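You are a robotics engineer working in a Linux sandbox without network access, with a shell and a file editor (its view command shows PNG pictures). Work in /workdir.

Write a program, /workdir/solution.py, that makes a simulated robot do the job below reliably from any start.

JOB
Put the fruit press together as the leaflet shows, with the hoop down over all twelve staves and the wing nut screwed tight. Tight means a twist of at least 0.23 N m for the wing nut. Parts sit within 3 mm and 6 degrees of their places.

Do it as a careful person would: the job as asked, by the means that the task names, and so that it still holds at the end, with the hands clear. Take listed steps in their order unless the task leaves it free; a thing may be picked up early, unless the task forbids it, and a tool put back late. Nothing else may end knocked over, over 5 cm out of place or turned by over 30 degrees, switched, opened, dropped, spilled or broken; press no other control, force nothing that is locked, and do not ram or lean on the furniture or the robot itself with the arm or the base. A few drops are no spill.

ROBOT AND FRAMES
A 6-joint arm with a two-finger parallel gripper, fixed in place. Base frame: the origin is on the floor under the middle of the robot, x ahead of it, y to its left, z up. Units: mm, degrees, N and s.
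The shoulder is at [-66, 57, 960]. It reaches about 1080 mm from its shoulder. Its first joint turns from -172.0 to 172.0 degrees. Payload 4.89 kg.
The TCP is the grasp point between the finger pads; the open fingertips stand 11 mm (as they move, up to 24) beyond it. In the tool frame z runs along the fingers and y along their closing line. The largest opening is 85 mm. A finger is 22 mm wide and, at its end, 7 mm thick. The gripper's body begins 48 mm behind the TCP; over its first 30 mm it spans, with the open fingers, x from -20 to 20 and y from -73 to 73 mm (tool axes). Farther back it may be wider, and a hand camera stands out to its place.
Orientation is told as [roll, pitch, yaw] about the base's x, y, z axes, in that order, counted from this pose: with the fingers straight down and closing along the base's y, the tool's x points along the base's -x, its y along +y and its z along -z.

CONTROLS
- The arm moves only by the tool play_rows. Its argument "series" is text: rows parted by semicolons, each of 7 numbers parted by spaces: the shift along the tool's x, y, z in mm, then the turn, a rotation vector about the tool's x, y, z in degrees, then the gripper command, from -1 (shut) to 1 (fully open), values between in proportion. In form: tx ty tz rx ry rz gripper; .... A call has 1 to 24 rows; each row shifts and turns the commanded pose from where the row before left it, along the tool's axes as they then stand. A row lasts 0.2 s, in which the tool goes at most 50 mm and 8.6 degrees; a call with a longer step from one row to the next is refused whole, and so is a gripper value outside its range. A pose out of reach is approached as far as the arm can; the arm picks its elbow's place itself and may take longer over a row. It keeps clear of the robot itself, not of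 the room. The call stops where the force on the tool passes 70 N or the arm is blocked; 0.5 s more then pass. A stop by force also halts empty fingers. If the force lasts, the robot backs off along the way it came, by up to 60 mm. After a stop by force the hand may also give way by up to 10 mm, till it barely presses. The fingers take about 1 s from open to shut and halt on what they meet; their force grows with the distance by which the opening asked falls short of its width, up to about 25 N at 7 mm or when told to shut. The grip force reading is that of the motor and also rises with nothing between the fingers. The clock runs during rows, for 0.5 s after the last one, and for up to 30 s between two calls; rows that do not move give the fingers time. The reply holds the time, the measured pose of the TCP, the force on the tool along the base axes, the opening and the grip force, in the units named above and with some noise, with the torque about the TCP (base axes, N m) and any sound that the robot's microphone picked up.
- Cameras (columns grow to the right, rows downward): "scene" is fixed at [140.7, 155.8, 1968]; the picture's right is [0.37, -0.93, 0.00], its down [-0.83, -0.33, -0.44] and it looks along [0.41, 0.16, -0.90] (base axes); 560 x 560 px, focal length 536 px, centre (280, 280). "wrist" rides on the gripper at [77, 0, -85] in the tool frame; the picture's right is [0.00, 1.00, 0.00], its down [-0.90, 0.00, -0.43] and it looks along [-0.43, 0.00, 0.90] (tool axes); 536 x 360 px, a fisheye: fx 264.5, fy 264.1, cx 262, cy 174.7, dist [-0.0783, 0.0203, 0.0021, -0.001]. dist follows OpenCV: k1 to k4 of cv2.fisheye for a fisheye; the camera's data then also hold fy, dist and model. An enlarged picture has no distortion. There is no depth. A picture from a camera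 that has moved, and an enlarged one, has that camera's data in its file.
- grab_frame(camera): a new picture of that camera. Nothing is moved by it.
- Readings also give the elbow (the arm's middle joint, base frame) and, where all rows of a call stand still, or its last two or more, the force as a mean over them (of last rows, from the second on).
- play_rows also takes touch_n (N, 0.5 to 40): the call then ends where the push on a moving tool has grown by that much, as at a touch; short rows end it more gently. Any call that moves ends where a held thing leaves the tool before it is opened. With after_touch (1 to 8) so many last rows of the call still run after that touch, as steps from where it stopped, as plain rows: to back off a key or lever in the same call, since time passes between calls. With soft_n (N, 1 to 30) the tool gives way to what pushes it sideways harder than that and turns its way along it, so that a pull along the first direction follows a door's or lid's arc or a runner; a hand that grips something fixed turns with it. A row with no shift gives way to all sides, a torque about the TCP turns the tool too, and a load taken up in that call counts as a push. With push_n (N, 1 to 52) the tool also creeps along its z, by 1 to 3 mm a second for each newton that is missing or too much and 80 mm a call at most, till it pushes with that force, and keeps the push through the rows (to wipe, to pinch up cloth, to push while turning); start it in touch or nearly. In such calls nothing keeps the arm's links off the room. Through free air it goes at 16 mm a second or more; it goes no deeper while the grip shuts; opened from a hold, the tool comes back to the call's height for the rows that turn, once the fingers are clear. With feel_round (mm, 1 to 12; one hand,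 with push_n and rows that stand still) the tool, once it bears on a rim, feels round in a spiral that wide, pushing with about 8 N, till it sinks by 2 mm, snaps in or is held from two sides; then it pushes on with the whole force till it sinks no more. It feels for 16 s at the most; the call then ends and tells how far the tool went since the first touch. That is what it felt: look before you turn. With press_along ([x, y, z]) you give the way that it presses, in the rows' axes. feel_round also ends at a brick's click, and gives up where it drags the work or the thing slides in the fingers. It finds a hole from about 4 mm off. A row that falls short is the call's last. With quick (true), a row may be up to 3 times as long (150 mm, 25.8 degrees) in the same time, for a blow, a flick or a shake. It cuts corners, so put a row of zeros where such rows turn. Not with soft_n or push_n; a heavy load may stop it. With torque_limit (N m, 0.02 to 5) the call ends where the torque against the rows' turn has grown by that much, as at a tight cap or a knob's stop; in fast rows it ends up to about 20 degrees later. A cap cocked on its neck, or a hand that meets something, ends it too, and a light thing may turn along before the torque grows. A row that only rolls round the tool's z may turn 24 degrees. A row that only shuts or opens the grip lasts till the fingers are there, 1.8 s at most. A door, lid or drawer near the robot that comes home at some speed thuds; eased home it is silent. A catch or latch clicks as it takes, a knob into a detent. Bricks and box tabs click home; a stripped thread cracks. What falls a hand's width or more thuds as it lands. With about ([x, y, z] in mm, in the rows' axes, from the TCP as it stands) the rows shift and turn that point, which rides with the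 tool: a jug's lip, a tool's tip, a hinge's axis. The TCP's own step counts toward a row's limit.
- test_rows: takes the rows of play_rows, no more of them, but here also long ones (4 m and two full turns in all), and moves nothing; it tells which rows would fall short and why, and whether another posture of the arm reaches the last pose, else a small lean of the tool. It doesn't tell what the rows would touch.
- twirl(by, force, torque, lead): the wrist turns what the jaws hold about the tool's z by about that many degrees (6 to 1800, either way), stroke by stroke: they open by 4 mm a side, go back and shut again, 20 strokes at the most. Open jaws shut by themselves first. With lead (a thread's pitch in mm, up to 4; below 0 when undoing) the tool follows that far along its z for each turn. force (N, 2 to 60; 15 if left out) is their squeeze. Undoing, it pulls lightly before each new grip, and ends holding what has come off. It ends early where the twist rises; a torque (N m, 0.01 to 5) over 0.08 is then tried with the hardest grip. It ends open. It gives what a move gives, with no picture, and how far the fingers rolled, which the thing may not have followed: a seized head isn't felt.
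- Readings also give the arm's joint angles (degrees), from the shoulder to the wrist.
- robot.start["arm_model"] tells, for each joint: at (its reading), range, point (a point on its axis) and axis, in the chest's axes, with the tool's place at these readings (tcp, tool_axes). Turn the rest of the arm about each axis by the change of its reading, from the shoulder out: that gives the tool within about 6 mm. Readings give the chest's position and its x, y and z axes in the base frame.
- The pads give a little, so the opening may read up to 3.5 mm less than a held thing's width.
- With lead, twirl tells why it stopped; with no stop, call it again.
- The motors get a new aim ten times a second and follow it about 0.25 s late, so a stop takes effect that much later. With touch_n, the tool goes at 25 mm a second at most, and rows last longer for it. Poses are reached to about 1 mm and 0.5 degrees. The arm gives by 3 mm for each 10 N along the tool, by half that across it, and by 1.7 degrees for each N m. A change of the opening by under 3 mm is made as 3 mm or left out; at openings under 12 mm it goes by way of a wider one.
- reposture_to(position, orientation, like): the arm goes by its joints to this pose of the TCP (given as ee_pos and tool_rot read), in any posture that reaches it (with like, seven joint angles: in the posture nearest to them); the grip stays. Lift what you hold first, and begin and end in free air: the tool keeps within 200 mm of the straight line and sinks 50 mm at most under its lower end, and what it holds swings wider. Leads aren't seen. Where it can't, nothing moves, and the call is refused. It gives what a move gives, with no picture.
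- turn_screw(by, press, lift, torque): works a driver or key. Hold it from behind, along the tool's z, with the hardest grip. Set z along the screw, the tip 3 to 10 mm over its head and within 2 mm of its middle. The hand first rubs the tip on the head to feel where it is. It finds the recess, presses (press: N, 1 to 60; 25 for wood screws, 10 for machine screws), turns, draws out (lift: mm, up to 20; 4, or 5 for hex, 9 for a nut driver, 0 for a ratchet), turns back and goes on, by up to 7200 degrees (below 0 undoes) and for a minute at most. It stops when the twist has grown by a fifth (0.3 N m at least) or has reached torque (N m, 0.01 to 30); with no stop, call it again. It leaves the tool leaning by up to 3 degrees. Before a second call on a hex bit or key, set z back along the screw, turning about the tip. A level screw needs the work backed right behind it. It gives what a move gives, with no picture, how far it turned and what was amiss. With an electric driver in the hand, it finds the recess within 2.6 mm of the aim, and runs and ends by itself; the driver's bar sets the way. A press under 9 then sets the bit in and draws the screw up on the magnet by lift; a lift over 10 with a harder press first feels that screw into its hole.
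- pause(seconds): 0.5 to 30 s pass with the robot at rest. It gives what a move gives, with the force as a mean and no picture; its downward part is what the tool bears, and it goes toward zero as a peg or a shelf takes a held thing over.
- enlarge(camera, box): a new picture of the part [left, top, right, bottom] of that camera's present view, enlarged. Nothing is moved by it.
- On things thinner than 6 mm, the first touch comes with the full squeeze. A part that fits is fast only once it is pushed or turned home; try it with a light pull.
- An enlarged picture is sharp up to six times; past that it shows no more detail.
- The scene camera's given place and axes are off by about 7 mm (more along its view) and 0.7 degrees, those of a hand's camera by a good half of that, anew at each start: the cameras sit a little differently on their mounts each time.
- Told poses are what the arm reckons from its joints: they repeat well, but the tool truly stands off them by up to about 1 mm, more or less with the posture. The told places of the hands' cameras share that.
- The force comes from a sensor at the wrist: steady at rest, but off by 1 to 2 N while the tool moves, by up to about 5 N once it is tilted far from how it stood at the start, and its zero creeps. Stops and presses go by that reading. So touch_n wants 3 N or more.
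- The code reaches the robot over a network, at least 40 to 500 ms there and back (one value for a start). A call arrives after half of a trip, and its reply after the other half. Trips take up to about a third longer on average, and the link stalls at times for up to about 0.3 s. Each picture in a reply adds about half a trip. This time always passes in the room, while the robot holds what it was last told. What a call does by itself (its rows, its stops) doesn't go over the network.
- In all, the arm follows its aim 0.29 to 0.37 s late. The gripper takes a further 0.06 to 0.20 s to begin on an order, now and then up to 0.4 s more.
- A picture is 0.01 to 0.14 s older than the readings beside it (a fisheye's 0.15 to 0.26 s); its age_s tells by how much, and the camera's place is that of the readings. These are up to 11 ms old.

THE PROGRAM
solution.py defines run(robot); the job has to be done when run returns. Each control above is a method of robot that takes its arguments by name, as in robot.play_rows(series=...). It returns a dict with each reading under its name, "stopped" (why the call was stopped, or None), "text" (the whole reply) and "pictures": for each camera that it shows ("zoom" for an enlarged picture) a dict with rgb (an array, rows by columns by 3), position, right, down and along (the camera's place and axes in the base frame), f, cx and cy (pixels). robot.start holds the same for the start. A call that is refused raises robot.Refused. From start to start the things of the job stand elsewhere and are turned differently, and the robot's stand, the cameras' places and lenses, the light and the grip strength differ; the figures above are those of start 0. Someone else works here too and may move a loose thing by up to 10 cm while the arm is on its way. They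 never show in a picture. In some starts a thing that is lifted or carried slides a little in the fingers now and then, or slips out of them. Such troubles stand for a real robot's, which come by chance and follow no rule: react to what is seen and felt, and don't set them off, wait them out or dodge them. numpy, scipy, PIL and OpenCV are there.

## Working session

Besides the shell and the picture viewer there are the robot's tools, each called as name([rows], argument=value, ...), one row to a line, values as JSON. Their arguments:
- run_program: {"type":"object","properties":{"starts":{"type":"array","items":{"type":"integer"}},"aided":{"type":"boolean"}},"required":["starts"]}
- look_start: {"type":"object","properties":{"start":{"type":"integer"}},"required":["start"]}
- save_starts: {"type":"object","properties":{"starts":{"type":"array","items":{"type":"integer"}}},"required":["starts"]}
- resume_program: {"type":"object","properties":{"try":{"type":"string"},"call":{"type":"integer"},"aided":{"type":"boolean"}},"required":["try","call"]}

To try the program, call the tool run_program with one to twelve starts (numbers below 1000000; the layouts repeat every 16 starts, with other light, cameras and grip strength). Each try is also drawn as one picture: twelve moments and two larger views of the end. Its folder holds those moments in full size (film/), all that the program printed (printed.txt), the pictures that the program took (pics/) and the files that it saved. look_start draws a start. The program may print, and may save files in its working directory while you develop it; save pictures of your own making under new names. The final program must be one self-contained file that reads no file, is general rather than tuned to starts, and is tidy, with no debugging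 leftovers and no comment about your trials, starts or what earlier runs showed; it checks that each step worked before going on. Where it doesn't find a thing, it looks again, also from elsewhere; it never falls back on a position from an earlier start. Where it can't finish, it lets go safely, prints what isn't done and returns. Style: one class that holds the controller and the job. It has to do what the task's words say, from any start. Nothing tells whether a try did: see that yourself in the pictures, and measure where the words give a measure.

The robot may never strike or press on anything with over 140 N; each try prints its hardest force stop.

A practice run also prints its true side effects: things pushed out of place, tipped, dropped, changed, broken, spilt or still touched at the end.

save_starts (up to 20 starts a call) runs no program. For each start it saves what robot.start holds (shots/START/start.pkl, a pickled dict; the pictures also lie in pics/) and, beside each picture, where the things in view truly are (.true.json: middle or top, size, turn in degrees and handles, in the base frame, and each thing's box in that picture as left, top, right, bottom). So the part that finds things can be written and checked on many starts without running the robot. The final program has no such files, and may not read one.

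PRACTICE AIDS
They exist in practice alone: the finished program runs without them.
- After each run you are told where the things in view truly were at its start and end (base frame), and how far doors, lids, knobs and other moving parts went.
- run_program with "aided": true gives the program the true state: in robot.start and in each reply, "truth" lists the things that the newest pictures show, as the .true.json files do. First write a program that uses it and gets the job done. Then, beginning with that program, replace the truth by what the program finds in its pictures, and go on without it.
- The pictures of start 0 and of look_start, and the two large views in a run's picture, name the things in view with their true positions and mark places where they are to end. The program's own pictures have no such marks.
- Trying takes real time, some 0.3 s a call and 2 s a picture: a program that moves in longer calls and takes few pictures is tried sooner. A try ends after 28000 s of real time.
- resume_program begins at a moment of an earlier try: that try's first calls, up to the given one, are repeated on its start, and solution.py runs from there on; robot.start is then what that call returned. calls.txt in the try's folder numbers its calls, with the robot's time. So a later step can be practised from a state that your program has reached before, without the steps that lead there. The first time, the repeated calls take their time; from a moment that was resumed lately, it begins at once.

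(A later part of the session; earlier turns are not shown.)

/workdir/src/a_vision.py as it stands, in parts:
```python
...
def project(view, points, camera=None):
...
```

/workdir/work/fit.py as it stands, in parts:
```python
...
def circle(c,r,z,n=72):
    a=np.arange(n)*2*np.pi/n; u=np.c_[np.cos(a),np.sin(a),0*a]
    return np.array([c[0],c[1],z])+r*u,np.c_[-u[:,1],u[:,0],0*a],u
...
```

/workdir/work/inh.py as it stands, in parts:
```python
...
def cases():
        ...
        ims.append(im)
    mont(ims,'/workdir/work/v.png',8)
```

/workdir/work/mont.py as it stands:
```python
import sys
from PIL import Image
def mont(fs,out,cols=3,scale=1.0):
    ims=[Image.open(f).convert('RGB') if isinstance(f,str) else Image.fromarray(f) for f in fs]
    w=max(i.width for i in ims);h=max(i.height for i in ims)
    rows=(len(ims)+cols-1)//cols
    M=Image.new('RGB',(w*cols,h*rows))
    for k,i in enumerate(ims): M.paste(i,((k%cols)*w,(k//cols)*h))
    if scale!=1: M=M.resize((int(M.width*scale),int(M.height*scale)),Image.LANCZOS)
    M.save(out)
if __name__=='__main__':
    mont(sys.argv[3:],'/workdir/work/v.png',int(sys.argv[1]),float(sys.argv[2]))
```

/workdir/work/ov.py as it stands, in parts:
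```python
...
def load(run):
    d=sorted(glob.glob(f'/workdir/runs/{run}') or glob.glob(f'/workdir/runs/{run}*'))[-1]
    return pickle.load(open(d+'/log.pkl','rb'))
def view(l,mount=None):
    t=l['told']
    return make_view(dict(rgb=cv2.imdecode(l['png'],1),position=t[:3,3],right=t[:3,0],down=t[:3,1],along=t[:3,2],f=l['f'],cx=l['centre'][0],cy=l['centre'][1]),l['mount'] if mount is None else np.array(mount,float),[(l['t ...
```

run_program(starts=[4,10,12,13,3,7], aided=true)

```text
start 4: the program ran to its end; ended at 482 s after 261 calls; force stops 0; side effects: none; picture: runs/023_start4/film.png
truly, at the start (base frame, mm): fruit press pan middle [494.0, 303.0, 1008.0], turned -87.0 degrees; beech stave middle [415.0, 662.0, 962.0], turned -90.0 degrees; beech stave middle [415.0, 605.0, 962.0], turned -90.0 degrees; beech stave middle [415.0, 548.0, 962.0], turned -90.0 degrees; beech stave middle [475.0, 662.0, 962.0], turned -90.0 degrees; beech stave middle [475.0, 605.0, 962.0], turned -90.0 degrees; beech stave middle [475.0, 548.0, 962.0], turned -90.0 degrees; beech stave middle [535.0, 662.0, 962.0], turned -90.0 degrees; beech stave middle [535.0, 605.0, 962.0], turned -90.0 degrees; beech stave middle [535.0, 548.0, 962.0], turned -90.0 degrees; beech stave middle [595.0, 662.0, 962.0], turned -90.0 degrees; beech stave middle [595.0, 605.0, 962.0], turned -90.0 degrees; beech stave middle [595.0, 548.0, 962.0], turned -90.0 degrees; strainer disc middle [400.0, 111.0, 919.0], turned -161.0 degrees; pressing ram middle [384.0, -47.0, 955.0], turned -141.0 degrees; basket hoop middle [573.0, -21.0, 924.0], turned -90.0 degrees
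truly, at the end (base frame, mm): fruit press pan middle [494.0, 303.0, 1008.0], turned -87.0 degrees; beech stave middle [560.0, 275.0, 994.0], turned -117.0 degrees; beech stave middle [550.0, 354.0, 1015.0], turned -114.0 degrees; beech stave middle [508.0, 241.0, 994.0], turned -178.0 degrees; beech stave middle [490.0, 736.0, 911.0], turned 4.0 degrees; beech stave middle [474.0, 603.0, 962.0], turned -90.0 degrees; beech stave middle [539.0, 251.0, 994.0], turned -147.0 degrees; beech stave middle [529.0, 721.0, 931.0], turned -90.0 degrees; beech stave middle [535.0, 655.0, 944.0], turned -86.0 degrees; beech stave middle [508.0, 621.0, 915.0], turned 0.0 degrees; beech stave middle [595.0, 662.0, 962.0], turned -90.0 degrees; beech stave middle [595.0, 605.0, 962.0], turned -90.0 degrees; beech stave middle [616.0, 357.0, 913.0], turned -155.0 degrees; strainer disc middle [506.0, 303.0, 951.0], turned -95.0 degrees; pressing ram middle [505.0, 304.0, 990.0], turned -124.0 degrees; basket hoop middle [573.0, -21.0, 924.0], turned -90.0 degrees
7 y90.3 l25.1> q[ 30.7  21.4  82.3 116.8  68.3 -57. ]
  refit stave <535.2,546.7,909.4 y90.2 l0.0> -> <535.4,546.9,909.3 y91.2 l0.0> s0.65 near 0.59 view41
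  #161 grasp(stave<535.4,546.9,909.3 y91.2 l0.0>s0.53,ns,0) = True w10.1
#161 pick(stave 3) = True
      TEXT ['heard: thud']
DROP 0.3 4 15 <561.6,444.0,1251.2 y81.6 l25.0> thud
#178 track_pan(view46) = True  pan<505.7,302.3,899.3 y-177.4 l0.0> s[0.73]
#178 t345 real481 > pick(stave 3)
    #181 review(stave<476.5,604.7,899.4 y92.1 l0.0>s0.55) = view47
  #181 find(stave) = [stave<476.5,604.7,899.4 y92.1 l0.0>s0.55,view47]
  #183 approach stave<476.5,604.7,899.4 y92.1 l0.0>s0.55 (0, 25) room 9.3 <475.4,598.3,1056.4 y91.9 l24.9> q[ 37.9  22.3  82.9 120.3  69.9 -51.2]
  refit stave <476.5,604.7,899.4 y92.1 l0.0> -> <475.2,602.7,909.4 y90.5 l0.0> s0.58 near 0.60 view48
  #188 grasp(stave<475.2,602.7,909.4 y90.5 l0.0>s0.55,ns,0) = True w10.1
#188 pick(stave 3) = True
      TEXT ['heard: thud']
DROP 0.08 2 17 <489.8,568.5,1245.2 y88.2 l25.0> thud
#205 track_pan(view53) = True  pan<505.8,302.2,899.2 y-177.5 l0.0> s[0.74]
#205 t389 real515 > pick(stave 3)
    #208 review(stave<416.3,662.9,899.4 y91.8 l0.0>s0.57) = view54
  #208 find(stave) = [stave<416.3,662.9,899.4 y91.8 l0.0>s0.57,view54]
  #210 approach stave<416.3,662.9,899.4 y91.8 l0.0>s0.57 (0, 25) room 9.4 <416.1,657.0,1056.4 y91.8 l24.8> q[ 45.3  24.3  80.6 122.3  72.1 -43.6]
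  refit stave <416.3,662.9,899.4 y91.8 l0.0> -> <415.3,660.9,909.1 y90.3 l0.0> s0.61 near 0.63 view55
  #215 grasp(stave<415.3,660.9,909.1 y90.3 l0.0>s0.57,ns,0) = True w10.1
#215 pick(stave 3) = True
      TEXT ['heard: thud']
DROP 0.95 18 19 <558.1,268.2,1247.0 y62.2 l24.7> thud
#233 track_pan(view60) = True  pan<505.6,302.2,899.2 y-177.6 l0.0> s[0.69]
#233 t436 real551 > pick(stave 3)
    #236 review(stave<597.6,549.1,899.5 y92.4 l0.0>s0.55) = view61
  #236 find(stave) = [stave<597.6,549.1,899.5 y92.4 l0.0>s0.55,view61]
  #238 approach stave<597.6,549.1,899.5 y92.4 l0.0>s0.55 (0, 25) room 29.1 <597.6,542.9,1056.3 y92.4 l25.2> q[ 28.   28.6  72.8 112.6  67.3 -62.1]
  refit stave <597.6,549.1,899.5 y92.4 l0.0> -> <595.1,546.7,909.2 y92.3 l0.0> s0.60 near 0.64 view62
  #243 grasp(stave<595.1,546.7,909.2 y92.3 l0.0>s0.55,ns,0) = True w10.1
#243 pick(stave 3) = True
      TEXT ['heard: thud']
DROP 0.55 7 15 <588.1,348.3,1260.5 y72.2 l25.2> thud
#261 track_pan(view67) = True  pan<505.9,302.3,899.4 y-177.5 l0.0> s[0.70]
END real 584.432076215744 sim 481.9 calls 261 pics 68 min j1 -54.8

start 10: the program ran to its end; ended at 1064 s after 544 calls; force stops 0; side effects: none; picture: runs/023_start10/film.png
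truly, at the start (base frame, mm): fruit press pan middle [400.0, 232.0, 1008.0], turned 0.0 degrees; beech stave middle [365.0, 612.0, 962.0], turned -90.0 degrees; beech stave middle [365.0, 555.0, 962.0], turned -90.0 degrees; beech stave middle [365.0, 498.0, 962.0], turned -90.0 degrees; beech stave middle [425.0, 612.0, 962.0], turned -90.0 degrees; beech stave middle [425.0, 555.0, 962.0], turned -90.0 degrees; beech stave middle [425.0, 498.0, 962.0], turned -90.0 degrees; beech stave middle [485.0, 612.0, 962.0], turned -90.0 degrees; beech stave middle [485.0, 555.0, 962.0], turned -90.0 degrees; beech stave middle [485.0, 498.0, 962.0], turned -90.0 degrees; beech stave middle [545.0, 612.0, 962.0], turned -90.0 degrees; beech stave middle [545.0, 555.0, 962.0], turned -90.0 degrees; beech stave middle [545.0, 498.0, 962.0], turned -90.0 degrees; strainer disc middle [367.0, 43.0, 919.0], turned -90.0 degrees; pressing ram middle [367.0, -93.0, 955.0], turned -90.0 degrees; basket hoop middle [523.0, -71.0, 924.0], turned -90.0 degrees
truly, at the end (base frame, mm): fruit press pan middle [400.0, 232.0, 1008.0], turned 0.0 degrees; beech stave middle [369.0, 296.0, 994.0], turned -150.0 degrees; beech stave middle [336.0, 355.0, 905.0], turned 118.0 degrees; beech stave middle [462.0, 243.0, 994.0], turned -89.0 degrees; beech stave middle [338.0, 243.0, 995.0], turned -90.0 degrees; beech stave middle [400.0, 305.0, 994.0], turned -179.0 degrees; beech stave middle [453.0, 274.0, 994.0], turned 120.0 degrees; beech stave middle [492.0, 667.0, 920.0], turned 123.0 degrees; beech stave middle [347.0, 274.0, 994.0], turned -119.0 degrees; beech stave middle [431.0, 297.0, 994.0], turned 150.0 degrees; beech stave middle [485.0, 423.0, 923.0], turned -66.0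 degrees; beech stave middle [543.0, 555.0, 962.0], turned -90.0 degrees; beech stave middle [543.0, 498.0, 962.0], turned -90.0 degrees; pressing ram middle [401.0, 243.0, 990.0], turned -44.0 degrees; basket hoop middle [523.0, -71.0, 924.0], turned -90.0 degrees; round pressing block middle [565.0, 67.0, 919.0], turned -90.0 degrees
26 t1031 real1075 > take_stock([view145,view146],{'stave': None})
      #526 take_stock([view145,view146],{'stave': None}) = None
        loose washer<409.8,428.4,908.7 y-0.0 l0.0>s0.76 hoop<522.3,-71.0,908.8 y-0.0 l0.0>s0.65 block<476.8,67.1,908.7 y-0.0 l0.0>s0.63 block<564.7,66.9,908.4 y-0.0 l0.0>s0.59 nut<533.6,428.9,908.6 y0.3 l0.0>s0.55 block<441.8,672.0,904.6 y-0.1 l12.9>s0.40 stave<543.0,555.6,908.5 y90.0 l0.0>s0.61 stave<543.3,498.7,908.2 y90.1 l0.0>s0.54 stave<488.1,452.7,908.6 y85.7 l0.0>s0.38
    #526 review(stave<487.7,452.1,908.6 y85.7 l0.0>s0.36) = None
      #535 t1047 real1088 > take_stock([view148,view149],{'stave': None})
      #535 take_stock([view148,view149],{'stave': None}) = None
        loose washer<409.7,428.2,908.7 y-0.0 l0.0>s0.76 hoop<522.3,-71.0,908.8 y-0.0 l0.0>s0.65 block<476.8,67.1,908.7 y-0.0 l0.0>s0.63 block<564.7,66.9,908.4 y-0.0 l0.0>s0.59 nut<533.5,428.7,908.6 y0.4 l0.0>s0.55 block<441.8,672.0,904.6 y-0.1 l12.9>s0.40 stave<543.0,555.6,908.5 y90.0 l0.0>s0.61 stave<543.3,498.7,908.2 y90.1 l0.0>s0.54 stave<487.8,452.4,908.6 y85.6 l0.0>s0.35
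    #535 review(stave<488.1,452.7,908.6 y85.7 l0.0>s0.38) = None
      #544 t1063 real1101 > take_stock([view151,view152],{'stave': None})
      #544 take_stock([view151,view152],{'stave': None}) = None
        loose washer<409.5,428.3,908.7 y-0.0 l0.0>s0.76 hoop<522.3,-71.0,908.8 y-0.0 l0.0>s0.65 block<476.8,67.1,908.7 y-0.0 l0.0>s0.63 block<564.7,66.9,908.4 y-0.0 l0.0>s0.59 nut<533.3,428.8,908.6 y0.3 l0.0>s0.55 block<441.8,672.0,904.6 y-0.1 l12.9>s0.40 stave<543.0,555.6,908.5 y90.0 l0.0>s0.61 stave<543.3,498.7,908.2 y90.1 l0.0>s0.54 stave<487.9,452.8,908.6 y85.6 l0.0>s0.36 stave<650.7,641.9,908.7 y30.1 l0.0>s0.34
    #544 review(stave<487.8,452.4,908.6 y85.6 l0.0>s0.35) = None
Traceback (most recent call last):
  File "solution.py", line 1354, in run
    MAIN(d)
    ~~~~^^^
  File "solution.py", line 1317, in MAIN
    if not d.pick(st): continue
           ~~~~~~^^^^
  File "solution.py", line 1288, in method
    try: r = inner(s, *a, **k)
             ~~~~~^^^^^^^^^^^^
  File "solution.py", line 977, in pick
    part, first_view = self.find(step.kind)
                       ~~~~~~~~~^^^^^^^^^^^
  File "solution.py", line 1288, in method
    try: r = inner(s, *a, **k)
             ~~~~~^^^^^^^^^^^^
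  File "solution.py", line 903, in find
    raise Stuck(f"no {kind} was found")
<run_path>.Stuck: no stave was found

END real 1103.7530734539032 sim 1063.0 calls 544 pics 153 min j1 -61.3

start 12: the program ran to its end; ended at 1079 s after 532 calls; force stops 0; side effects: none; picture: runs/023_start12/film.png
truly, at the start (base frame, mm): fruit press pan middle [520.0, 257.0, 1008.0], turned -93.0 degrees; beech stave middle [465.0, 612.0, 962.0], turned -90.0 degrees; beech stave middle [465.0, 555.0, 962.0], turned -90.0 degrees; beech stave middle [465.0, 498.0, 962.0], turned -90.0 degrees; beech stave middle [525.0, 612.0, 962.0], turned -90.0 degrees; beech stave middle [525.0, 555.0, 962.0], turned -90.0 degrees; beech stave middle [525.0, 498.0, 962.0], turned -90.0 degrees; beech stave middle [585.0, 612.0, 962.0], turned -90.0 degrees; beech stave middle [585.0, 555.0, 962.0], turned -90.0 degrees; beech stave middle [585.0, 498.0, 962.0], turned -90.0 degrees; beech stave middle [645.0, 612.0, 962.0], turned -90.0 degrees; beech stave middle [645.0, 555.0, 962.0], turned -90.0 degrees; beech stave middle [645.0, 498.0, 962.0], turned -90.0 degrees; strainer disc middle [422.0, 52.0, 919.0], turned -19.0 degrees; pressing ram middle [440.0, -128.0, 955.0], turned -13.0 degrees; basket hoop middle [623.0, -71.0, 924.0], turned -90.0 degrees
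truly, at the end (base frame, mm): fruit press pan middle [520.0, 257.0, 1008.0], turned -93.0 degrees; beech stave middle [564.0, 308.0, 994.0], turned 147.0 degrees; beech stave middle [582.0, 223.0, 994.0], turned -123.0 degrees; beech stave middle [527.0, 195.0, 994.0], turned 177.0 degrees; beech stave middle [538.0, 339.0, 905.0], turned 52.0 degrees; beech stave middle [586.0, 285.0, 994.0], turned 117.0 degrees; beech stave middle [558.0, 202.0, 994.0], turned -153.0 degrees; beech stave middle [585.0, 612.0, 962.0], turned -90.0 degrees; beech stave middle [591.0, 402.0, 915.0], turned -170.0 degrees; beech stave middle [592.0, 253.0, 994.0], turned -92.0 degrees; beech stave middle [645.0, 612.0, 962.0], turned -90.0 degrees; beech stave middle [645.0, 555.0, 962.0], turned -90.0 degrees; beech stave middle [594.0, 498.0, 933.0], turned -93.0 degrees; strainer disc middle [531.0, 256.0, 951.0], turned 50.0 degrees; pressing ram middle [531.0, 257.0, 990.0], turned 29.0 degrees; basket hoop middle [623.0, -71.0, 924.0], turned -90.0 degrees
_stock([view145,view146],{'stave': None}) = None
        loose hoop<623.0,-71.8,909.8 y-0.0 l0.0>s0.69 washer<406.5,445.8,909.9 y-0.0 l0.0>s0.68 block<577.3,66.1,910.0 y-0.0 l0.0>s0.66 block<536.3,419.8,910.0 y-0.0 l0.0>s0.66 block<665.2,66.0,910.0 y-0.0 l0.0>s0.65 stave<645.6,611.3,909.4 y90.5 l0.0>s0.60 nut<635.3,427.8,910.0 y-0.5 l0.0>s0.60 stave<585.3,611.3,909.6 y90.5 l0.0>s0.56 stave<645.5,554.3,909.9 y89.8 l0.0>s0.48 stave<586.5,585.5,910.0 y91.9 l0.0>s0.41
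    #514 review(stave<587.1,585.7,909.8 y95.9 l0.0>s0.39) = None
      #523 t1059 real1136 > take_stock([view148,view149],{'stave': None})
      #523 take_stock([view148,view149],{'stave': None}) = None
        loose hoop<623.0,-71.8,909.8 y-0.0 l0.0>s0.69 washer<406.5,445.8,909.9 y-0.0 l0.0>s0.68 block<577.3,66.1,910.0 y-0.0 l0.0>s0.66 block<536.3,419.8,910.0 y-0.0 l0.0>s0.66 block<665.2,66.0,910.0 y-0.0 l0.0>s0.65 stave<645.6,611.3,909.4 y90.5 l0.0>s0.60 nut<635.3,427.8,910.0 y-0.5 l0.0>s0.60 stave<585.3,611.3,909.6 y90.5 l0.0>s0.56 stave<645.5,554.3,909.9 y89.8 l0.0>s0.48 stave<587.0,585.9,909.8 y95.5 l0.0>s0.41
    #523 review(stave<586.5,585.5,910.0 y91.9 l0.0>s0.41) = None
      #532 t1079 real1154 > take_stock([view151,view152],{'stave': None})
      #532 take_stock([view151,view152],{'stave': None}) = None
        loose hoop<623.0,-71.8,909.8 y-0.0 l0.0>s0.69 washer<406.5,445.8,909.9 y-0.0 l0.0>s0.68 block<577.3,66.1,910.0 y-0.0 l0.0>s0.66 block<536.3,419.8,910.0 y-0.0 l0.0>s0.66 block<665.2,66.0,910.0 y-0.0 l0.0>s0.65 stave<645.6,611.3,909.4 y90.5 l0.0>s0.60 nut<635.3,427.8,910.0 y-0.5 l0.0>s0.60 stave<585.3,611.3,909.6 y90.5 l0.0>s0.56 stave<645.5,554.3,909.9 y89.8 l0.0>s0.48 stave<589.5,585.7,900.1 y90.5 l0.0>s0.40
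    #532 review(stave<587.0,585.9,909.8 y95.5 l0.0>s0.41) = None
Traceback (most recent call last):
  File "solution.py", line 1354, in run
    MAIN(d)
    ~~~~^^^
  File "solution.py", line 1317, in MAIN
    if not d.pick(st): continue
           ~~~~~~^^^^
  File "solution.py", line 1288, in method
    try: r = inner(s, *a, **k)
             ~~~~~^^^^^^^^^^^^
  File "solution.py", line 977, in pick
    part, first_view = self.find(step.kind)
                       ~~~~~~~~~^^^^^^^^^^^
  File "solution.py", line 1288, in method
    try: r = inner(s, *a, **k)
             ~~~~~^^^^^^^^^^^^
  File "solution.py", line 903, in find
    raise Stuck(f"no {kind} was found")
<run_path>.Stuck: no stave was found

END real 1160.700850725174 sim 1078.7 calls 532 pics 153 min j1 -69.2

start 13: the program ran to its end; ended at 702 s after 401 calls; force stops 0; side effects: none; picture: runs/023_start13/film.png
truly, at the start (base frame, mm): fruit press pan middle [374.0, 210.0, 1008.0], turned -86.0 degrees; beech stave middle [315.0, 562.0, 962.0], turned -90.0 degrees; beech stave middle [315.0, 505.0, 962.0], turned -90.0 degrees; beech stave middle [315.0, 448.0, 962.0], turned -90.0 degrees; beech stave middle [375.0, 562.0, 962.0], turned -90.0 degrees; beech stave middle [375.0, 505.0, 962.0], turned -90.0 degrees; beech stave middle [375.0, 448.0, 962.0], turned -90.0 degrees; beech stave middle [435.0, 562.0, 962.0], turned -90.0 degrees; beech stave middle [435.0, 505.0, 962.0], turned -90.0 degrees; beech stave middle [435.0, 448.0, 962.0], turned -90.0 degrees; beech stave middle [495.0, 562.0, 962.0], turned -90.0 degrees; beech stave middle [495.0, 505.0, 962.0], turned -90.0 degrees; beech stave middle [495.0, 448.0, 962.0], turned -90.0 degrees;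 strainer disc middle [297.0, 11.0, 919.0], turned 19.0 degrees; pressing ram middle [290.0, -142.0, 955.0], turned -134.0 degrees; basket hoop middle [473.0, -121.0, 924.0], turned -90.0 degrees
truly, at the end (base frame, mm): fruit press pan middle [374.0, 210.0, 1008.0], turned -86.0 degrees; beech stave middle [412.0, 267.0, 994.0], turned 154.0 degrees; beech stave middle [440.0, 184.0, 994.0], turned -115.0 degrees; beech stave middle [389.0, 149.0, 994.0], turned -176.0 degrees; beech stave middle [349.0, 452.0, 915.0], turned 0.0 degrees; beech stave middle [436.0, 246.0, 994.0], turned 124.0 degrees; beech stave middle [420.0, 160.0, 994.0], turned -146.0 degrees; beech stave middle [318.0, 371.0, 920.0], turned -25.0 degrees; beech stave middle [436.0, 477.0, 940.0], turned -99.0 degrees; beech stave middle [446.0, 215.0, 994.0], turned -86.0 degrees; beech stave middle [493.0, 633.0, 920.0], turned 91.0 degrees; beech stave middle [353.0, 318.0, 905.0], turned 93.0 degrees; beech stave middle [390.0, 412.0, 925.0], turned 138.0 degrees; strainer disc middle [386.0, 211.0, 951.0], turned 148.0 degrees; pressing ram middle [386.0, 211.0, 990.0], turned -25.0 degrees; basket hoop middle [473.0, -121.0, 924.0], turned -90.0 degrees
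5.2> q[ 32.2   8.7 100.5 122.7  68.6 -56.4]
  refit stave <435.4,505.1,898.8 y91.1 l0.0> -> <434.4,504.0,908.8 y90.2 l0.0> s0.58 near 0.63 view75
  #300 grasp(stave<434.4,504.0,908.8 y90.2 l0.0>s0.57,ns,0) = True w10.1
#300 pick(stave 7) = True
      TEXT ['heard: thud']
DROP 0.08 1 18 <436.2,497.5,1241.4 y90.1 l25.2> thud
#317 track_pan(view80) = True  pan<384.6,210.5,898.8 y-176.2 l0.0> s[0.61]
#317 t573 real698 > pick(stave 7)
    #320 review(stave<375.2,561.4,908.7 y90.4 l0.0>s0.57) = view81
  #320 find(stave) = [stave<375.2,561.4,908.7 y90.4 l0.0>s0.57,view81]
  #322 approach stave<375.2,561.4,908.7 y90.4 l0.0>s0.57 (0, 25) room 13.1 <376.6,555.9,1065.8 y90.5 l25.0> q[ 41.    9.4  98.9 125.1  71.2 -46.7]
  refit stave <375.2,561.4,908.7 y90.4 l0.0> -> <374.9,561.1,908.8 y89.7 l0.0> s0.60 near 0.62 view82
  #327 grasp(stave<374.9,561.1,908.8 y89.7 l0.0>s0.57,ns,0) = True w10.1
#327 pick(stave 7) = True
      TEXT ['heard: thud']
DROP 0.3 5 18 <389.5,458.1,1250.4 y61.1 l21.1> thud
#344 track_pan(view87) = True  pan<384.7,210.5,898.7 y-176.4 l0.0> s[0.62]
#344 t614 real728 > pick(stave 7)
    #347 review(stave<495.6,505.1,898.8 y91.3 l0.0>s0.52) = view88
  #347 find(stave) = [stave<495.6,505.1,898.8 y91.3 l0.0>s0.52,view88]
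  #349 approach stave<495.6,505.1,898.8 y91.3 l0.0>s0.52 (0, 25) room 29.6 <496.9,500.2,1054.8 y91.2 l25.1> q[ 29.1  14.4  93.3 120.1  68.  -59.7]
  refit stave <495.6,505.1,898.8 y91.3 l0.0> -> <494.7,504.2,908.6 y90.8 l0.0> s0.56 near 0.64 view89
  #354 grasp(stave<494.7,504.2,908.6 y90.8 l0.0>s0.52,ns,0) = True w10.1
#354 pick(stave 7) = True
      TEXT ['heard: thud']
DROP 0.95 17 18 <377.7,270.6,1245.4 y3.5 l25.1> thud
#372 track_pan(view94) = True  pan<384.8,210.4,898.8 y-176.4 l0.0> s[0.62]
#372 t657 real762 > pick(stave 7)
    #375 review(stave<435.7,562.2,898.7 y93.1 l0.0>s0.55) = view95
  #375 find(stave) = [stave<435.7,562.2,898.7 y93.1 l0.0>s0.55,view95]
  #378 approach stave<435.7,562.2,898.7 y93.1 l0.0>s0.55 (180, 25) room 10.8 <436.0,568.1,1055.0 y-87.1 l24.6> q[ 50.9  38.8  48.8  68.8 106.2 140.7]
  refit stave <435.7,562.2,898.7 y93.1 l0.0> -> <435.3,561.6,908.5 y92.8 l0.0> s0.52 near 0.53 view96
  #383 grasp(stave<435.3,561.6,908.5 y92.8 l0.0>s0.55,ns,180) = True w10.1
#383 pick(stave 7) = True
      TEXT ['heard: thud']
DROP 0.55 12 19 <388.1,297.2,1259.5 y-6.8 l20.8> thud
#401 track_pan(view101) = True  pan<384.9,210.5,898.7 y-176.5 l0.0> s[0.61]
END real 799.5809049606323 sim 701.5 calls 401 pics 102 min j1 -39.9

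start 3: the program ran to its end; ended at 597 s after 339 calls; force stops 0; side effects: none; picture: runs/023_start3/film.png
truly, at the start (base frame, mm): fruit press pan middle [455.0, 350.0, 1008.0], turned -90.0 degrees; beech stave middle [365.0, 712.0, 962.0], turned -90.0 degrees; beech stave middle [365.0, 655.0, 962.0], turned -90.0 degrees; beech stave middle [365.0, 598.0, 962.0], turned -90.0 degrees; beech stave middle [425.0, 712.0, 962.0], turned -90.0 degrees; beech stave middle [425.0, 655.0, 962.0], turned -90.0 degrees; beech stave middle [425.0, 598.0, 962.0], turned -90.0 degrees; beech stave middle [485.0, 712.0, 962.0], turned -90.0 degrees; beech stave middle [485.0, 655.0, 962.0], turned -90.0 degrees; beech stave middle [485.0, 598.0, 962.0], turned -90.0 degrees; beech stave middle [545.0, 712.0, 962.0], turned -90.0 degrees; beech stave middle [545.0, 655.0, 962.0], turned -90.0 degrees; beech stave middle [545.0, 598.0, 962.0], turned -90.0 degrees; strainer disc middle [343.0, 162.0, 919.0], turned -157.0 degrees; pressing ram middle [338.0, -25.0, 955.0], turned -19.0 degrees; basket hoop middle [523.0, 29.0, 924.0], turned -90.0 degrees
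truly, at the end (base frame, mm): fruit press pan middle [455.0, 350.0, 1008.0], turned -90.0 degrees; beech stave middle [353.0, 463.0, 913.0], turned 100.0 degrees; beech stave middle [519.0, 319.0, 994.0], turned -120.0 degrees; beech stave middle [466.0, 288.0, 994.0], turned -180.0 degrees; beech stave middle [392.0, 515.0, 915.0], turned 125.0 degrees; beech stave middle [520.0, 381.0, 994.0], turned 120.0 degrees; beech stave middle [497.0, 296.0, 994.0], turned -150.0 degrees; beech stave middle [522.0, 563.0, 915.0], turned -178.0 degrees; beech stave middle [497.0, 404.0, 994.0], turned 150.0 degrees; beech stave middle [528.0, 350.0, 994.0], turned -90.0 degrees; beech stave middle [546.0, 781.0, 920.0], turned 90.0 degrees; beech stave middle [544.0, 712.0, 944.0], turned -92.0 degrees; beech stave middle [639.0, 584.0, 911.0], turned -78.0 degrees; strainer disc middle [467.0, 350.0, 951.0], turned -67.0 degrees; pressing ram middle [466.0, 351.0, 990.0], turned -34.0 degrees; basket hoop middle [523.0, 29.0, 924.0], turned -90.0 degrees
484.1,655.3,908.8 y90.4 l0.0>s0.63,view62]
  #251 approach stave<484.1,655.3,908.8 y90.4 l0.0>s0.63 (0, 25) room 14.5 <484.0,650.1,1065.0 y90.5 l25.1> q[ 41.   28.1  73.6 118.6  71.2 -46.7]
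  refit stave <484.1,655.3,908.8 y90.4 l0.0> -> <484.2,655.6,908.6 y90.8 l0.0> s0.69 near 0.65 view63
  #256 grasp(stave<484.2,655.6,908.6 y90.8 l0.0>s0.63,ns,0) = True w10.0
#256 pick(stave 6) = True
      TEXT ['heard: thud']
DROP 0.95 25 26 <491.9,406.8,1246.1 y-29.8 l25.4> thud
#274 track_pan(view68) = True  pan<465.6,350.8,898.8 y179.8 l0.0> s[0.67]
#274 t495 real597 > pick(stave 6)
    #277 review(stave<424.1,712.0,908.8 y90.1 l0.0>s0.57) = view69
  #277 find(stave) = [stave<424.1,712.0,908.8 y90.1 l0.0>s0.57,view69]
  #279 approach stave<424.1,712.0,908.8 y90.1 l0.0>s0.57 (0, 25) room 14.1 <423.6,706.3,1065.2 y90.3 l24.7> q[ 48.   30.2  70.7 119.7  73.6 -39.6]
  refit stave <424.1,712.0,908.8 y90.1 l0.0> -> <424.3,712.3,908.6 y90.5 l0.0> s0.68 near 0.61 view70
  #284 grasp(stave<424.3,712.3,908.6 y90.5 l0.0>s0.57,ns,0) = True w10.0
#284 pick(stave 6) = True
      TEXT ['heard: thud']
DROP 0.55 12 25 <475.7,545.7,1242.6 y23.6 l14.9> thud
#302 track_pan(view75) = True  pan<465.6,350.7,899.0 y179.8 l0.0> s[0.67]
#302 t537 real631 > pick(stave 6)
      #311 t550 real642 > take_stock([view77,view78],{'stave': None})
      #311 take_stock([view77,view78],{'stave': None}) = None
        loose hoop<522.3,29.7,908.8 y-0.0 l0.0>s0.73 block<476.5,167.5,908.9 y-0.0 l0.0>s0.71 block<479.8,525.9,908.8 y-0.0 l0.0>s0.71 block<545.4,156.6,909.1 y-0.0 l0.0>s0.71 washer<308.9,691.3,908.9 y-0.0 l0.0>s0.70 nut<558.7,505.9,908.8 y98.2 l0.0>s0.65 stave<484.6,712.5,908.1 y90.1 l0.0>s0.64 stave<544.8,712.7,907.8 y90.3 l0.0>s0.53
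    #311 review(stave<544.9,655.6,907.7 y90.3 l0.0>s0.55) = None
    #314 review(stave<484.3,711.8,908.8 y90.1 l0.0>s0.64) = view79
  #314 find(stave) = [stave<484.3,711.8,908.8 y90.1 l0.0>s0.64,view79]
  #316 approach stave<484.3,711.8,908.8 y90.1 l0.0>s0.64 (0, 25) room 14.4 <483.7,705.5,1065.1 y90.3 l24.9> q[ 44.5  34.7  63.4 116.1  72.5 -43.1]
  refit stave <484.3,711.8,908.8 y90.1 l0.0> -> <484.5,712.0,908.5 y90.7 l0.0> s0.61 near 0.62 view80
  #321 grasp(stave<484.5,712.0,908.5 y90.7 l0.0>s0.64,ns,0) = True w10.0
#321 pick(stave 6) = True
      TEXT ['heard: thud']
DROP 0.3 8 26 <498.8,608.3,1243.8 y48.0 l15.2> thud
#339 track_pan(view85) = True  pan<465.6,350.5,898.8 y-179.3 l0.0> s[0.66]
END real 686.4832103252411 sim 597.1 calls 339 pics 86 min j1 -69.4

start 7: the program ran to its end; ended at 452 s after 243 calls; force stops 0; side effects: none; picture: runs/023_start7/film.png
truly, at the start (base frame, mm): fruit press pan middle [417.0, 181.0, 1008.0], turned -86.0 degrees; beech stave middle [315.0, 562.0, 962.0], turned -90.0 degrees; beech stave middle [315.0, 505.0, 962.0], turned -90.0 degrees; beech stave middle [315.0, 448.0, 962.0], turned -90.0 degrees; beech stave middle [375.0, 562.0, 962.0], turned -90.0 degrees; beech stave middle [375.0, 505.0, 962.0], turned -90.0 degrees; beech stave middle [375.0, 448.0, 962.0], turned -90.0 degrees; beech stave middle [435.0, 562.0, 962.0], turned -90.0 degrees; beech stave middle [435.0, 505.0, 962.0], turned -90.0 degrees; beech stave middle [435.0, 448.0, 962.0], turned -90.0 degrees; beech stave middle [495.0, 562.0, 962.0], turned -90.0 degrees; beech stave middle [495.0, 505.0, 962.0], turned -90.0 degrees; beech stave middle [495.0, 448.0, 962.0], turned -90.0 degrees; strainer disc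 middle [315.0, -24.0, 919.0], turned -90.0 degrees; pressing ram middle [316.0, -166.0, 955.0], turned -20.0 degrees; basket hoop middle [473.0, -121.0, 924.0], turned -90.0 degrees
truly, at the end (base frame, mm): fruit press pan middle [417.0, 181.0, 1008.0], turned -86.0 degrees; beech stave middle [452.0, 146.0, 1006.0], turned -146.0 degrees; beech stave middle [397.0, 391.0, 915.0], turned 172.0 degrees; beech stave middle [432.0, 119.0, 994.0], turned -177.0 degrees; beech stave middle [375.0, 562.0, 962.0], turned -90.0 degrees; beech stave middle [545.0, 41.0, 915.0], turned -180.0 degrees; beech stave middle [375.0, 448.0, 962.0], turned -90.0 degrees; beech stave middle [435.0, 562.0, 962.0], turned -90.0 degrees; beech stave middle [435.0, 505.0, 962.0], turned -90.0 degrees; beech stave middle [535.0, 315.0, 939.0], turned -169.0 degrees; beech stave middle [495.0, 562.0, 962.0], turned -90.0 degrees; beech stave middle [495.0, 505.0, 962.0], turned -90.0 degrees; beech stave middle [495.0, 448.0, 962.0], turned -90.0 degrees; strainer disc middle [429.0, 181.0, 951.0], turned 57.0 degrees; pressing ram middle [428.0, 182.0, 990.0], turned 91.0 degrees; basket hoop middle [473.0, -121.0, 924.0], turned -90.0 degrees
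y91.8 l24.7> q[ 40.9  -0.7 111.3 126.7  71.1 -48.1]
  refit stave <315.7,507.0,899.2 y91.9 l0.0> -> <315.0,505.9,909.1 y89.9 l0.0> s0.67 near 0.68 view36
  #142 grasp(stave<315.0,505.9,909.1 y89.9 l0.0>s0.60,ns,0) = True w10.0
#142 pick(stave 2) = True
      TEXT ['heard: thud']
DROP 0.3 6 18 <417.7,347.2,1249.6 y66.7 l24.7> thud
#159 track_pan(view41) = True  pan<428.2,183.2,899.2 y-176.4 l0.0> s[0.79]
#159 t312 real427 > pick(stave 2)
    #162 review(stave<436.2,449.7,899.2 y91.9 l0.0>s0.65) = view42
  #162 find(stave) = [stave<436.2,449.7,899.2 y91.9 l0.0>s0.65,view42]
  #164 approach stave<436.2,449.7,899.2 y91.9 l0.0>s0.65 (0, 25) room 9.3 <436.2,445.0,1054.6 y91.7 l24.9> q[ 26.9   3.4 105.8 120.4  67.5 -62.5]
  refit stave <436.2,449.7,899.2 y91.9 l0.0> -> <435.3,448.8,909.3 y89.2 l0.0> s0.55 near 0.56 view43
  #169 grasp(stave<435.3,448.8,909.3 y89.2 l0.0>s0.65,ns,0) = True w10.0
#169 pick(stave 2) = True
      TEXT ['heard: thud']
DROP 0.55 9 16 <472.3,199.5,1252.4 y47.2 l24.6> thud
#187 track_pan(view48) = True  pan<428.4,182.8,899.1 y-176.4 l0.0> s[0.79]
#187 t358 real466 > pick(stave 2)
    #190 review(stave<376.0,506.8,899.2 y91.8 l0.0>s0.59) = view49
  #190 find(stave) = [stave<376.0,506.8,899.2 y91.8 l0.0>s0.59,view49]
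  #192 approach stave<376.0,506.8,899.2 y91.8 l0.0>s0.59 (0, 25) room 9.7 <376.2,502.6,1053.9 y91.6 l24.5> q[ 36.5   4.2 105.9 124.6  70.1 -52.6]
  refit stave <376.0,506.8,899.2 y91.8 l0.0> -> <375.1,505.7,909.0 y89.7 l0.0> s0.55 near 0.55 view50
  #197 grasp(stave<375.1,505.7,909.0 y89.7 l0.0>s0.59,ns,0) = True w10.0
#197 pick(stave 2) = True
      TEXT ['heard: thud']
DROP 0.75 14 18 <459.2,130.3,1246.5 y33.4 l24.6> thud
#215 track_pan(view55) = True  pan<428.4,183.1,899.2 y-176.4 l0.0> s[0.78]
#215 t404 real502 > pick(stave 2)
    #218 review(stave<315.6,563.1,909.2 y90.4 l0.0>s0.62) = view56
  #218 find(stave) = [stave<315.6,563.1,909.2 y90.4 l0.0>s0.62,view56]
  #220 approach stave<315.6,563.1,909.2 y90.4 l0.0>s0.62 (0, 25) room 13.2 <315.3,558.5,1063.9 y90.3 l24.7> q[ 45.9   5.7 103.8 127.7  73.  -41.6]
  refit stave <315.6,563.1,909.2 y90.4 l0.0> -> <315.0,562.1,909.0 y89.2 l0.0> s0.57 near 0.69 view57
  #225 grasp(stave<315.0,562.1,909.0 y89.2 l0.0>s0.62,ns,0) = True w10.0
#225 pick(stave 2) = True
      TEXT ['heard: thud']
DROP 0.95 19 20 <458.9,130.1,1245.7 y33.6 l24.8> thud
#243 track_pan(view62) = True  pan<428.2,183.1,899.3 y-176.4 l0.0> s[0.71]
END real 537.0071356296539 sim 451.8 calls 243 pics 63 min j1 -39.5
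```

```bash
cd /workdir/work
cat > dv.py <<'EOF'
from ov import *
ims=[]
for s in sys.argv[1:]:
    C=pickle.load(open(f'/workdir/runs/023_start{s}/cases.pkl','rb')); L=load(f'023_start{s}')
    for c in C:
        l=L[c['views'][2]]; v=view(l); im=v.rgb.copy()
        for t in c['truth']:
            if 'stave' in str(t.get('name','')) or 'stave' in str(t):
                m=np.array(t['middle'])
                if abs(m[2]-962)>2 and abs(m[2]-994)>2:
                    x,y=project(v,m); cv2.circle(im,(int(x),int(y)),3,(0,255,0),-1)
        cv2.putText(im,f"{s} v{c['views'][2]}",(5,18),0,.6,(0,0,255),2); ims.append(cv2.resize(im,None,fx=.74,fy=.74,interpolation=cv2.INTER_AREA))
mont(ims,'/workdir/work/v.png',5)
EOF
python - <<'EOF'
import pickle
C=pickle.load(open('/workdir/runs/023_start4/cases.pkl','rb')); print(C[0]['truth'][1])
EOF
python dv.py 4 13 3
```

```text
{'name': 'beech stave', 'centre': [415.0, 662.0, 962.0], 'size': [26.0, 10.0, 105.0], 'yaw': -90.0, 'tilt': 0, 'foot_top_z': [910.0, 1015.0]}Traceback (most recent call last):
  File "/workdir/work/dv.py", line 9, in <module>
    m=np.array(t['middle'])
               ~^^^^^^^^^^
KeyError: 'middle'
```

View /workdir/work/v.png

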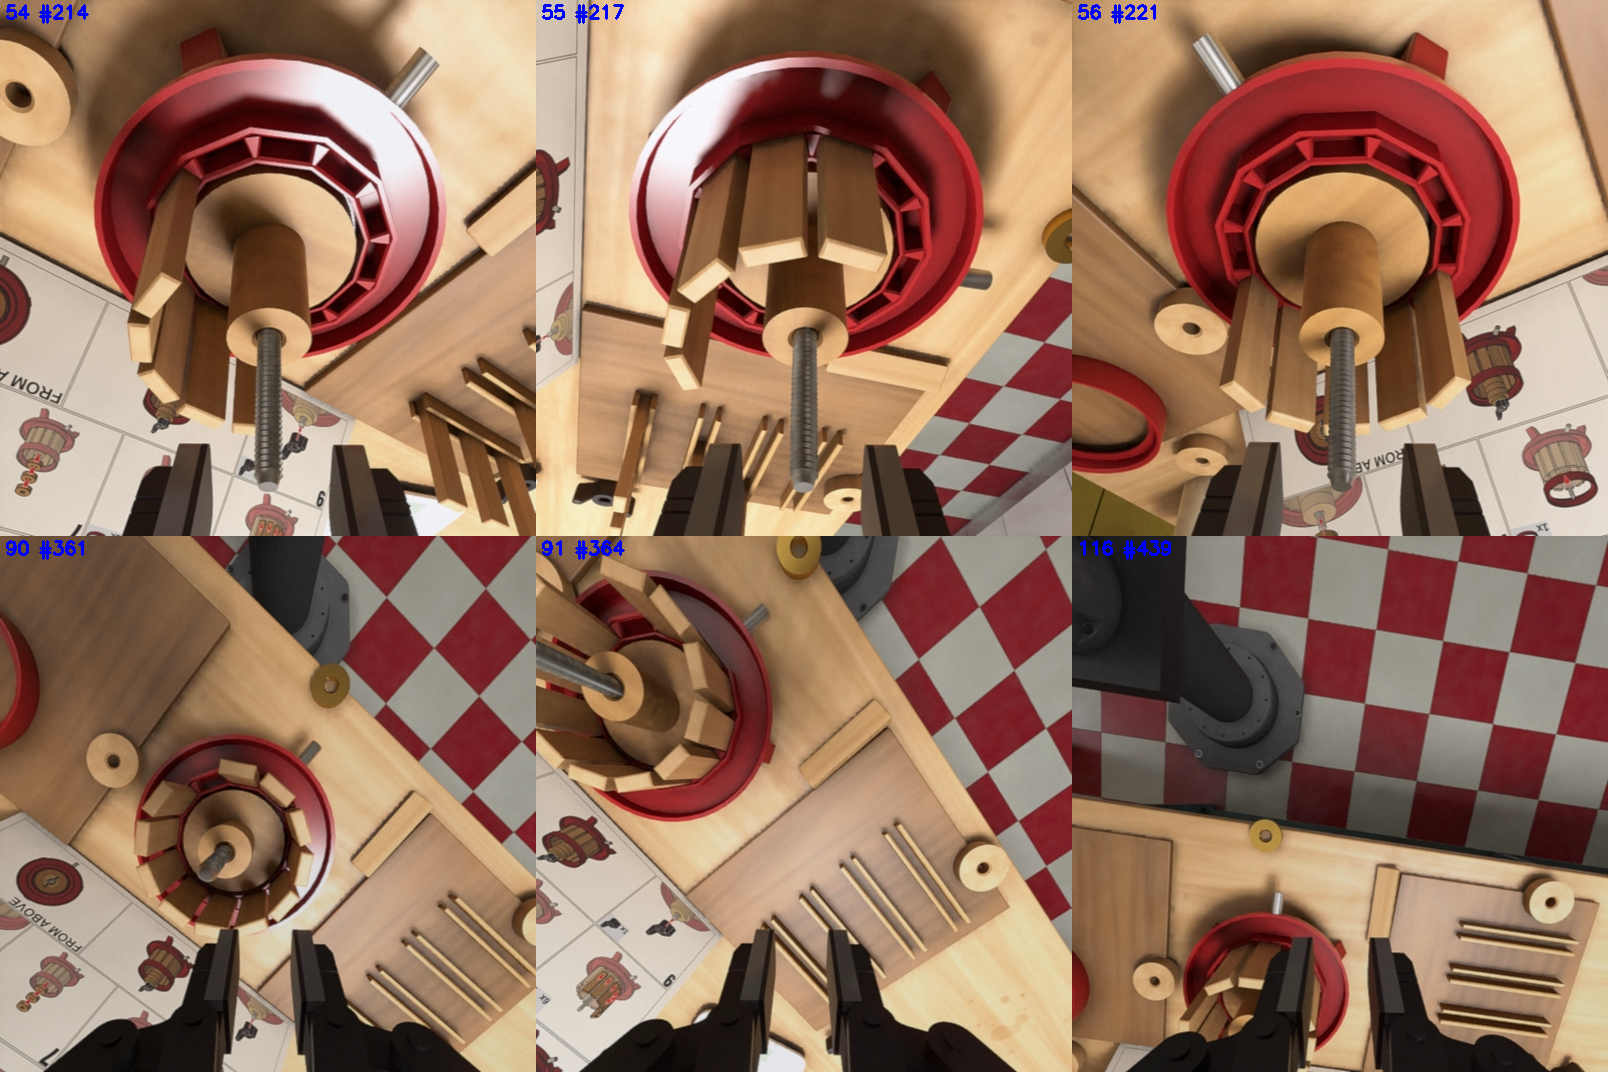

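```bash
cd /workdir/work; sed -i "s/t\['middle'\]/t['centre']/" dv.py; python dv.py 4 13 3 7 && python - <<'EOF'
import pickle
for s in (4,13,3,7,10,12):
    C=pickle.load(open(f'/workdir/runs/023_start{s}/cases.pkl','rb')); seen=[]
    for c in C:
        new=[t for t in c['truth'] if 'stave' in t['name'] and (t['tilt']>3 or (abs(t['centre'][2]-962)>2 and abs(t['centre'][2]-994)>2)) and all(sum(abs(a-b) for a,b in zip(t['centre'],o))>4 for o in seen)]
        seen+=[t['centre'] for t in new]
        print(s,c['views'][0],c['spot'].round()[:2],[(t['centre'],t['tilt'],t['foot_top_z']) for t in new])
EOF
```

```text
4 35 [554. 295.] [([550.0, 354.0, 1015.0], 0, [962.0, 1067.0])]
4 42 [562. 444.] [([490.0, 736.0, 911.0], 97, [900.0, 923.0]), ([529.0, 721.0, 931.0], 81, [910.0, 952.0]), ([535.0, 655.0, 944.0], 65, [909.0, 978.0]), ([508.0, 621.0, 915.0], 90, [910.0, 920.0])]
4 49 [490. 568.] []
4 56 [558. 268.] []
4 63 [588. 348.] [([616.0, 357.0, 913.0], 90, [900.0, 926.0])]
13 69 [384. 285.] [([407.0, 421.0, 928.0], 78, [910.0, 946.0])]
13 76 [436. 498.] [([438.0, 465.0, 951.0], 63, [916.0, 987.0]), ([404.0, 418.0, 927.0], 79, [910.0, 945.0])]
13 83 [390. 458.] [([349.0, 452.0, 915.0], 90, [910.0, 920.0])]
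13 90 [378. 271.] [([353.0, 318.0, 905.0], 90, [900.0, 910.0])]
13 97 [388. 297.] [([318.0, 371.0, 920.0], 97, [908.0, 933.0]), ([436.0, 477.0, 940.0], 69, [910.0, 971.0]), ([493.0, 633.0, 920.0], 98, [900.0, 940.0]), ([390.0, 412.0, 925.0], 81, [910.0, 940.0])]
3 50 [538. 576.] [([546.0, 780.0, 920.0], 98, [900.0, 940.0]), ([544.0, 712.0, 944.0], 64, [909.0, 979.0]), ([639.0, 584.0, 911.0], 96, [900.0, 922.0])]
3 57 [478. 470.] [([353.0, 463.0, 913.0], 90, [900.0, 926.0])]
3 64 [492. 407.] []
3 71 [476. 546.] [([392.0, 515.0, 915.0], 90, [910.0, 920.0])]
3 81 [499. 608.] [([522.0, 563.0, 915.0], 90, [910.0, 920.0])]
7 30 [390. 418.] []
7 37 [418. 347.] [([397.0, 391.0, 915.0], 90, [910.0, 920.0])]
7 44 [472. 200.] [([535.0, 315.0, 939.0], 57, [899.0, 978.0])]
7 51 [459. 130.] [([545.0, 41.0, 915.0], 90, [910.0, 920.0])]
7 58 [459. 130.] [([452.0, 146.0, 1006.0], 23, [955.0, 1056.0])]
10 66 [338. 236.] [([336.0, 355.0, 905.0], 90, [900.0, 910.0])]
10 73 [483. 606.] [([493.0, 667.0, 920.0], 100, [900.0, 940.0])]
10 80 [454. 334.] [([485.0, 423.0, 923.0], 90, [910.0, 936.0])]
12 71 [528. 317.] [([570.0, 401.0, 938.0], 116, [909.0, 966.0])]
12 78 [528. 318.] [([538.0, 339.0, 905.0], 90, [900.0, 910.0]), ([591.0, 402.0, 915.0], 90, [910.0, 920.0])]
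12 88 [646. 492.] [([594.0, 498.0, 933.0], 90, [928.0, 938.0])]
```

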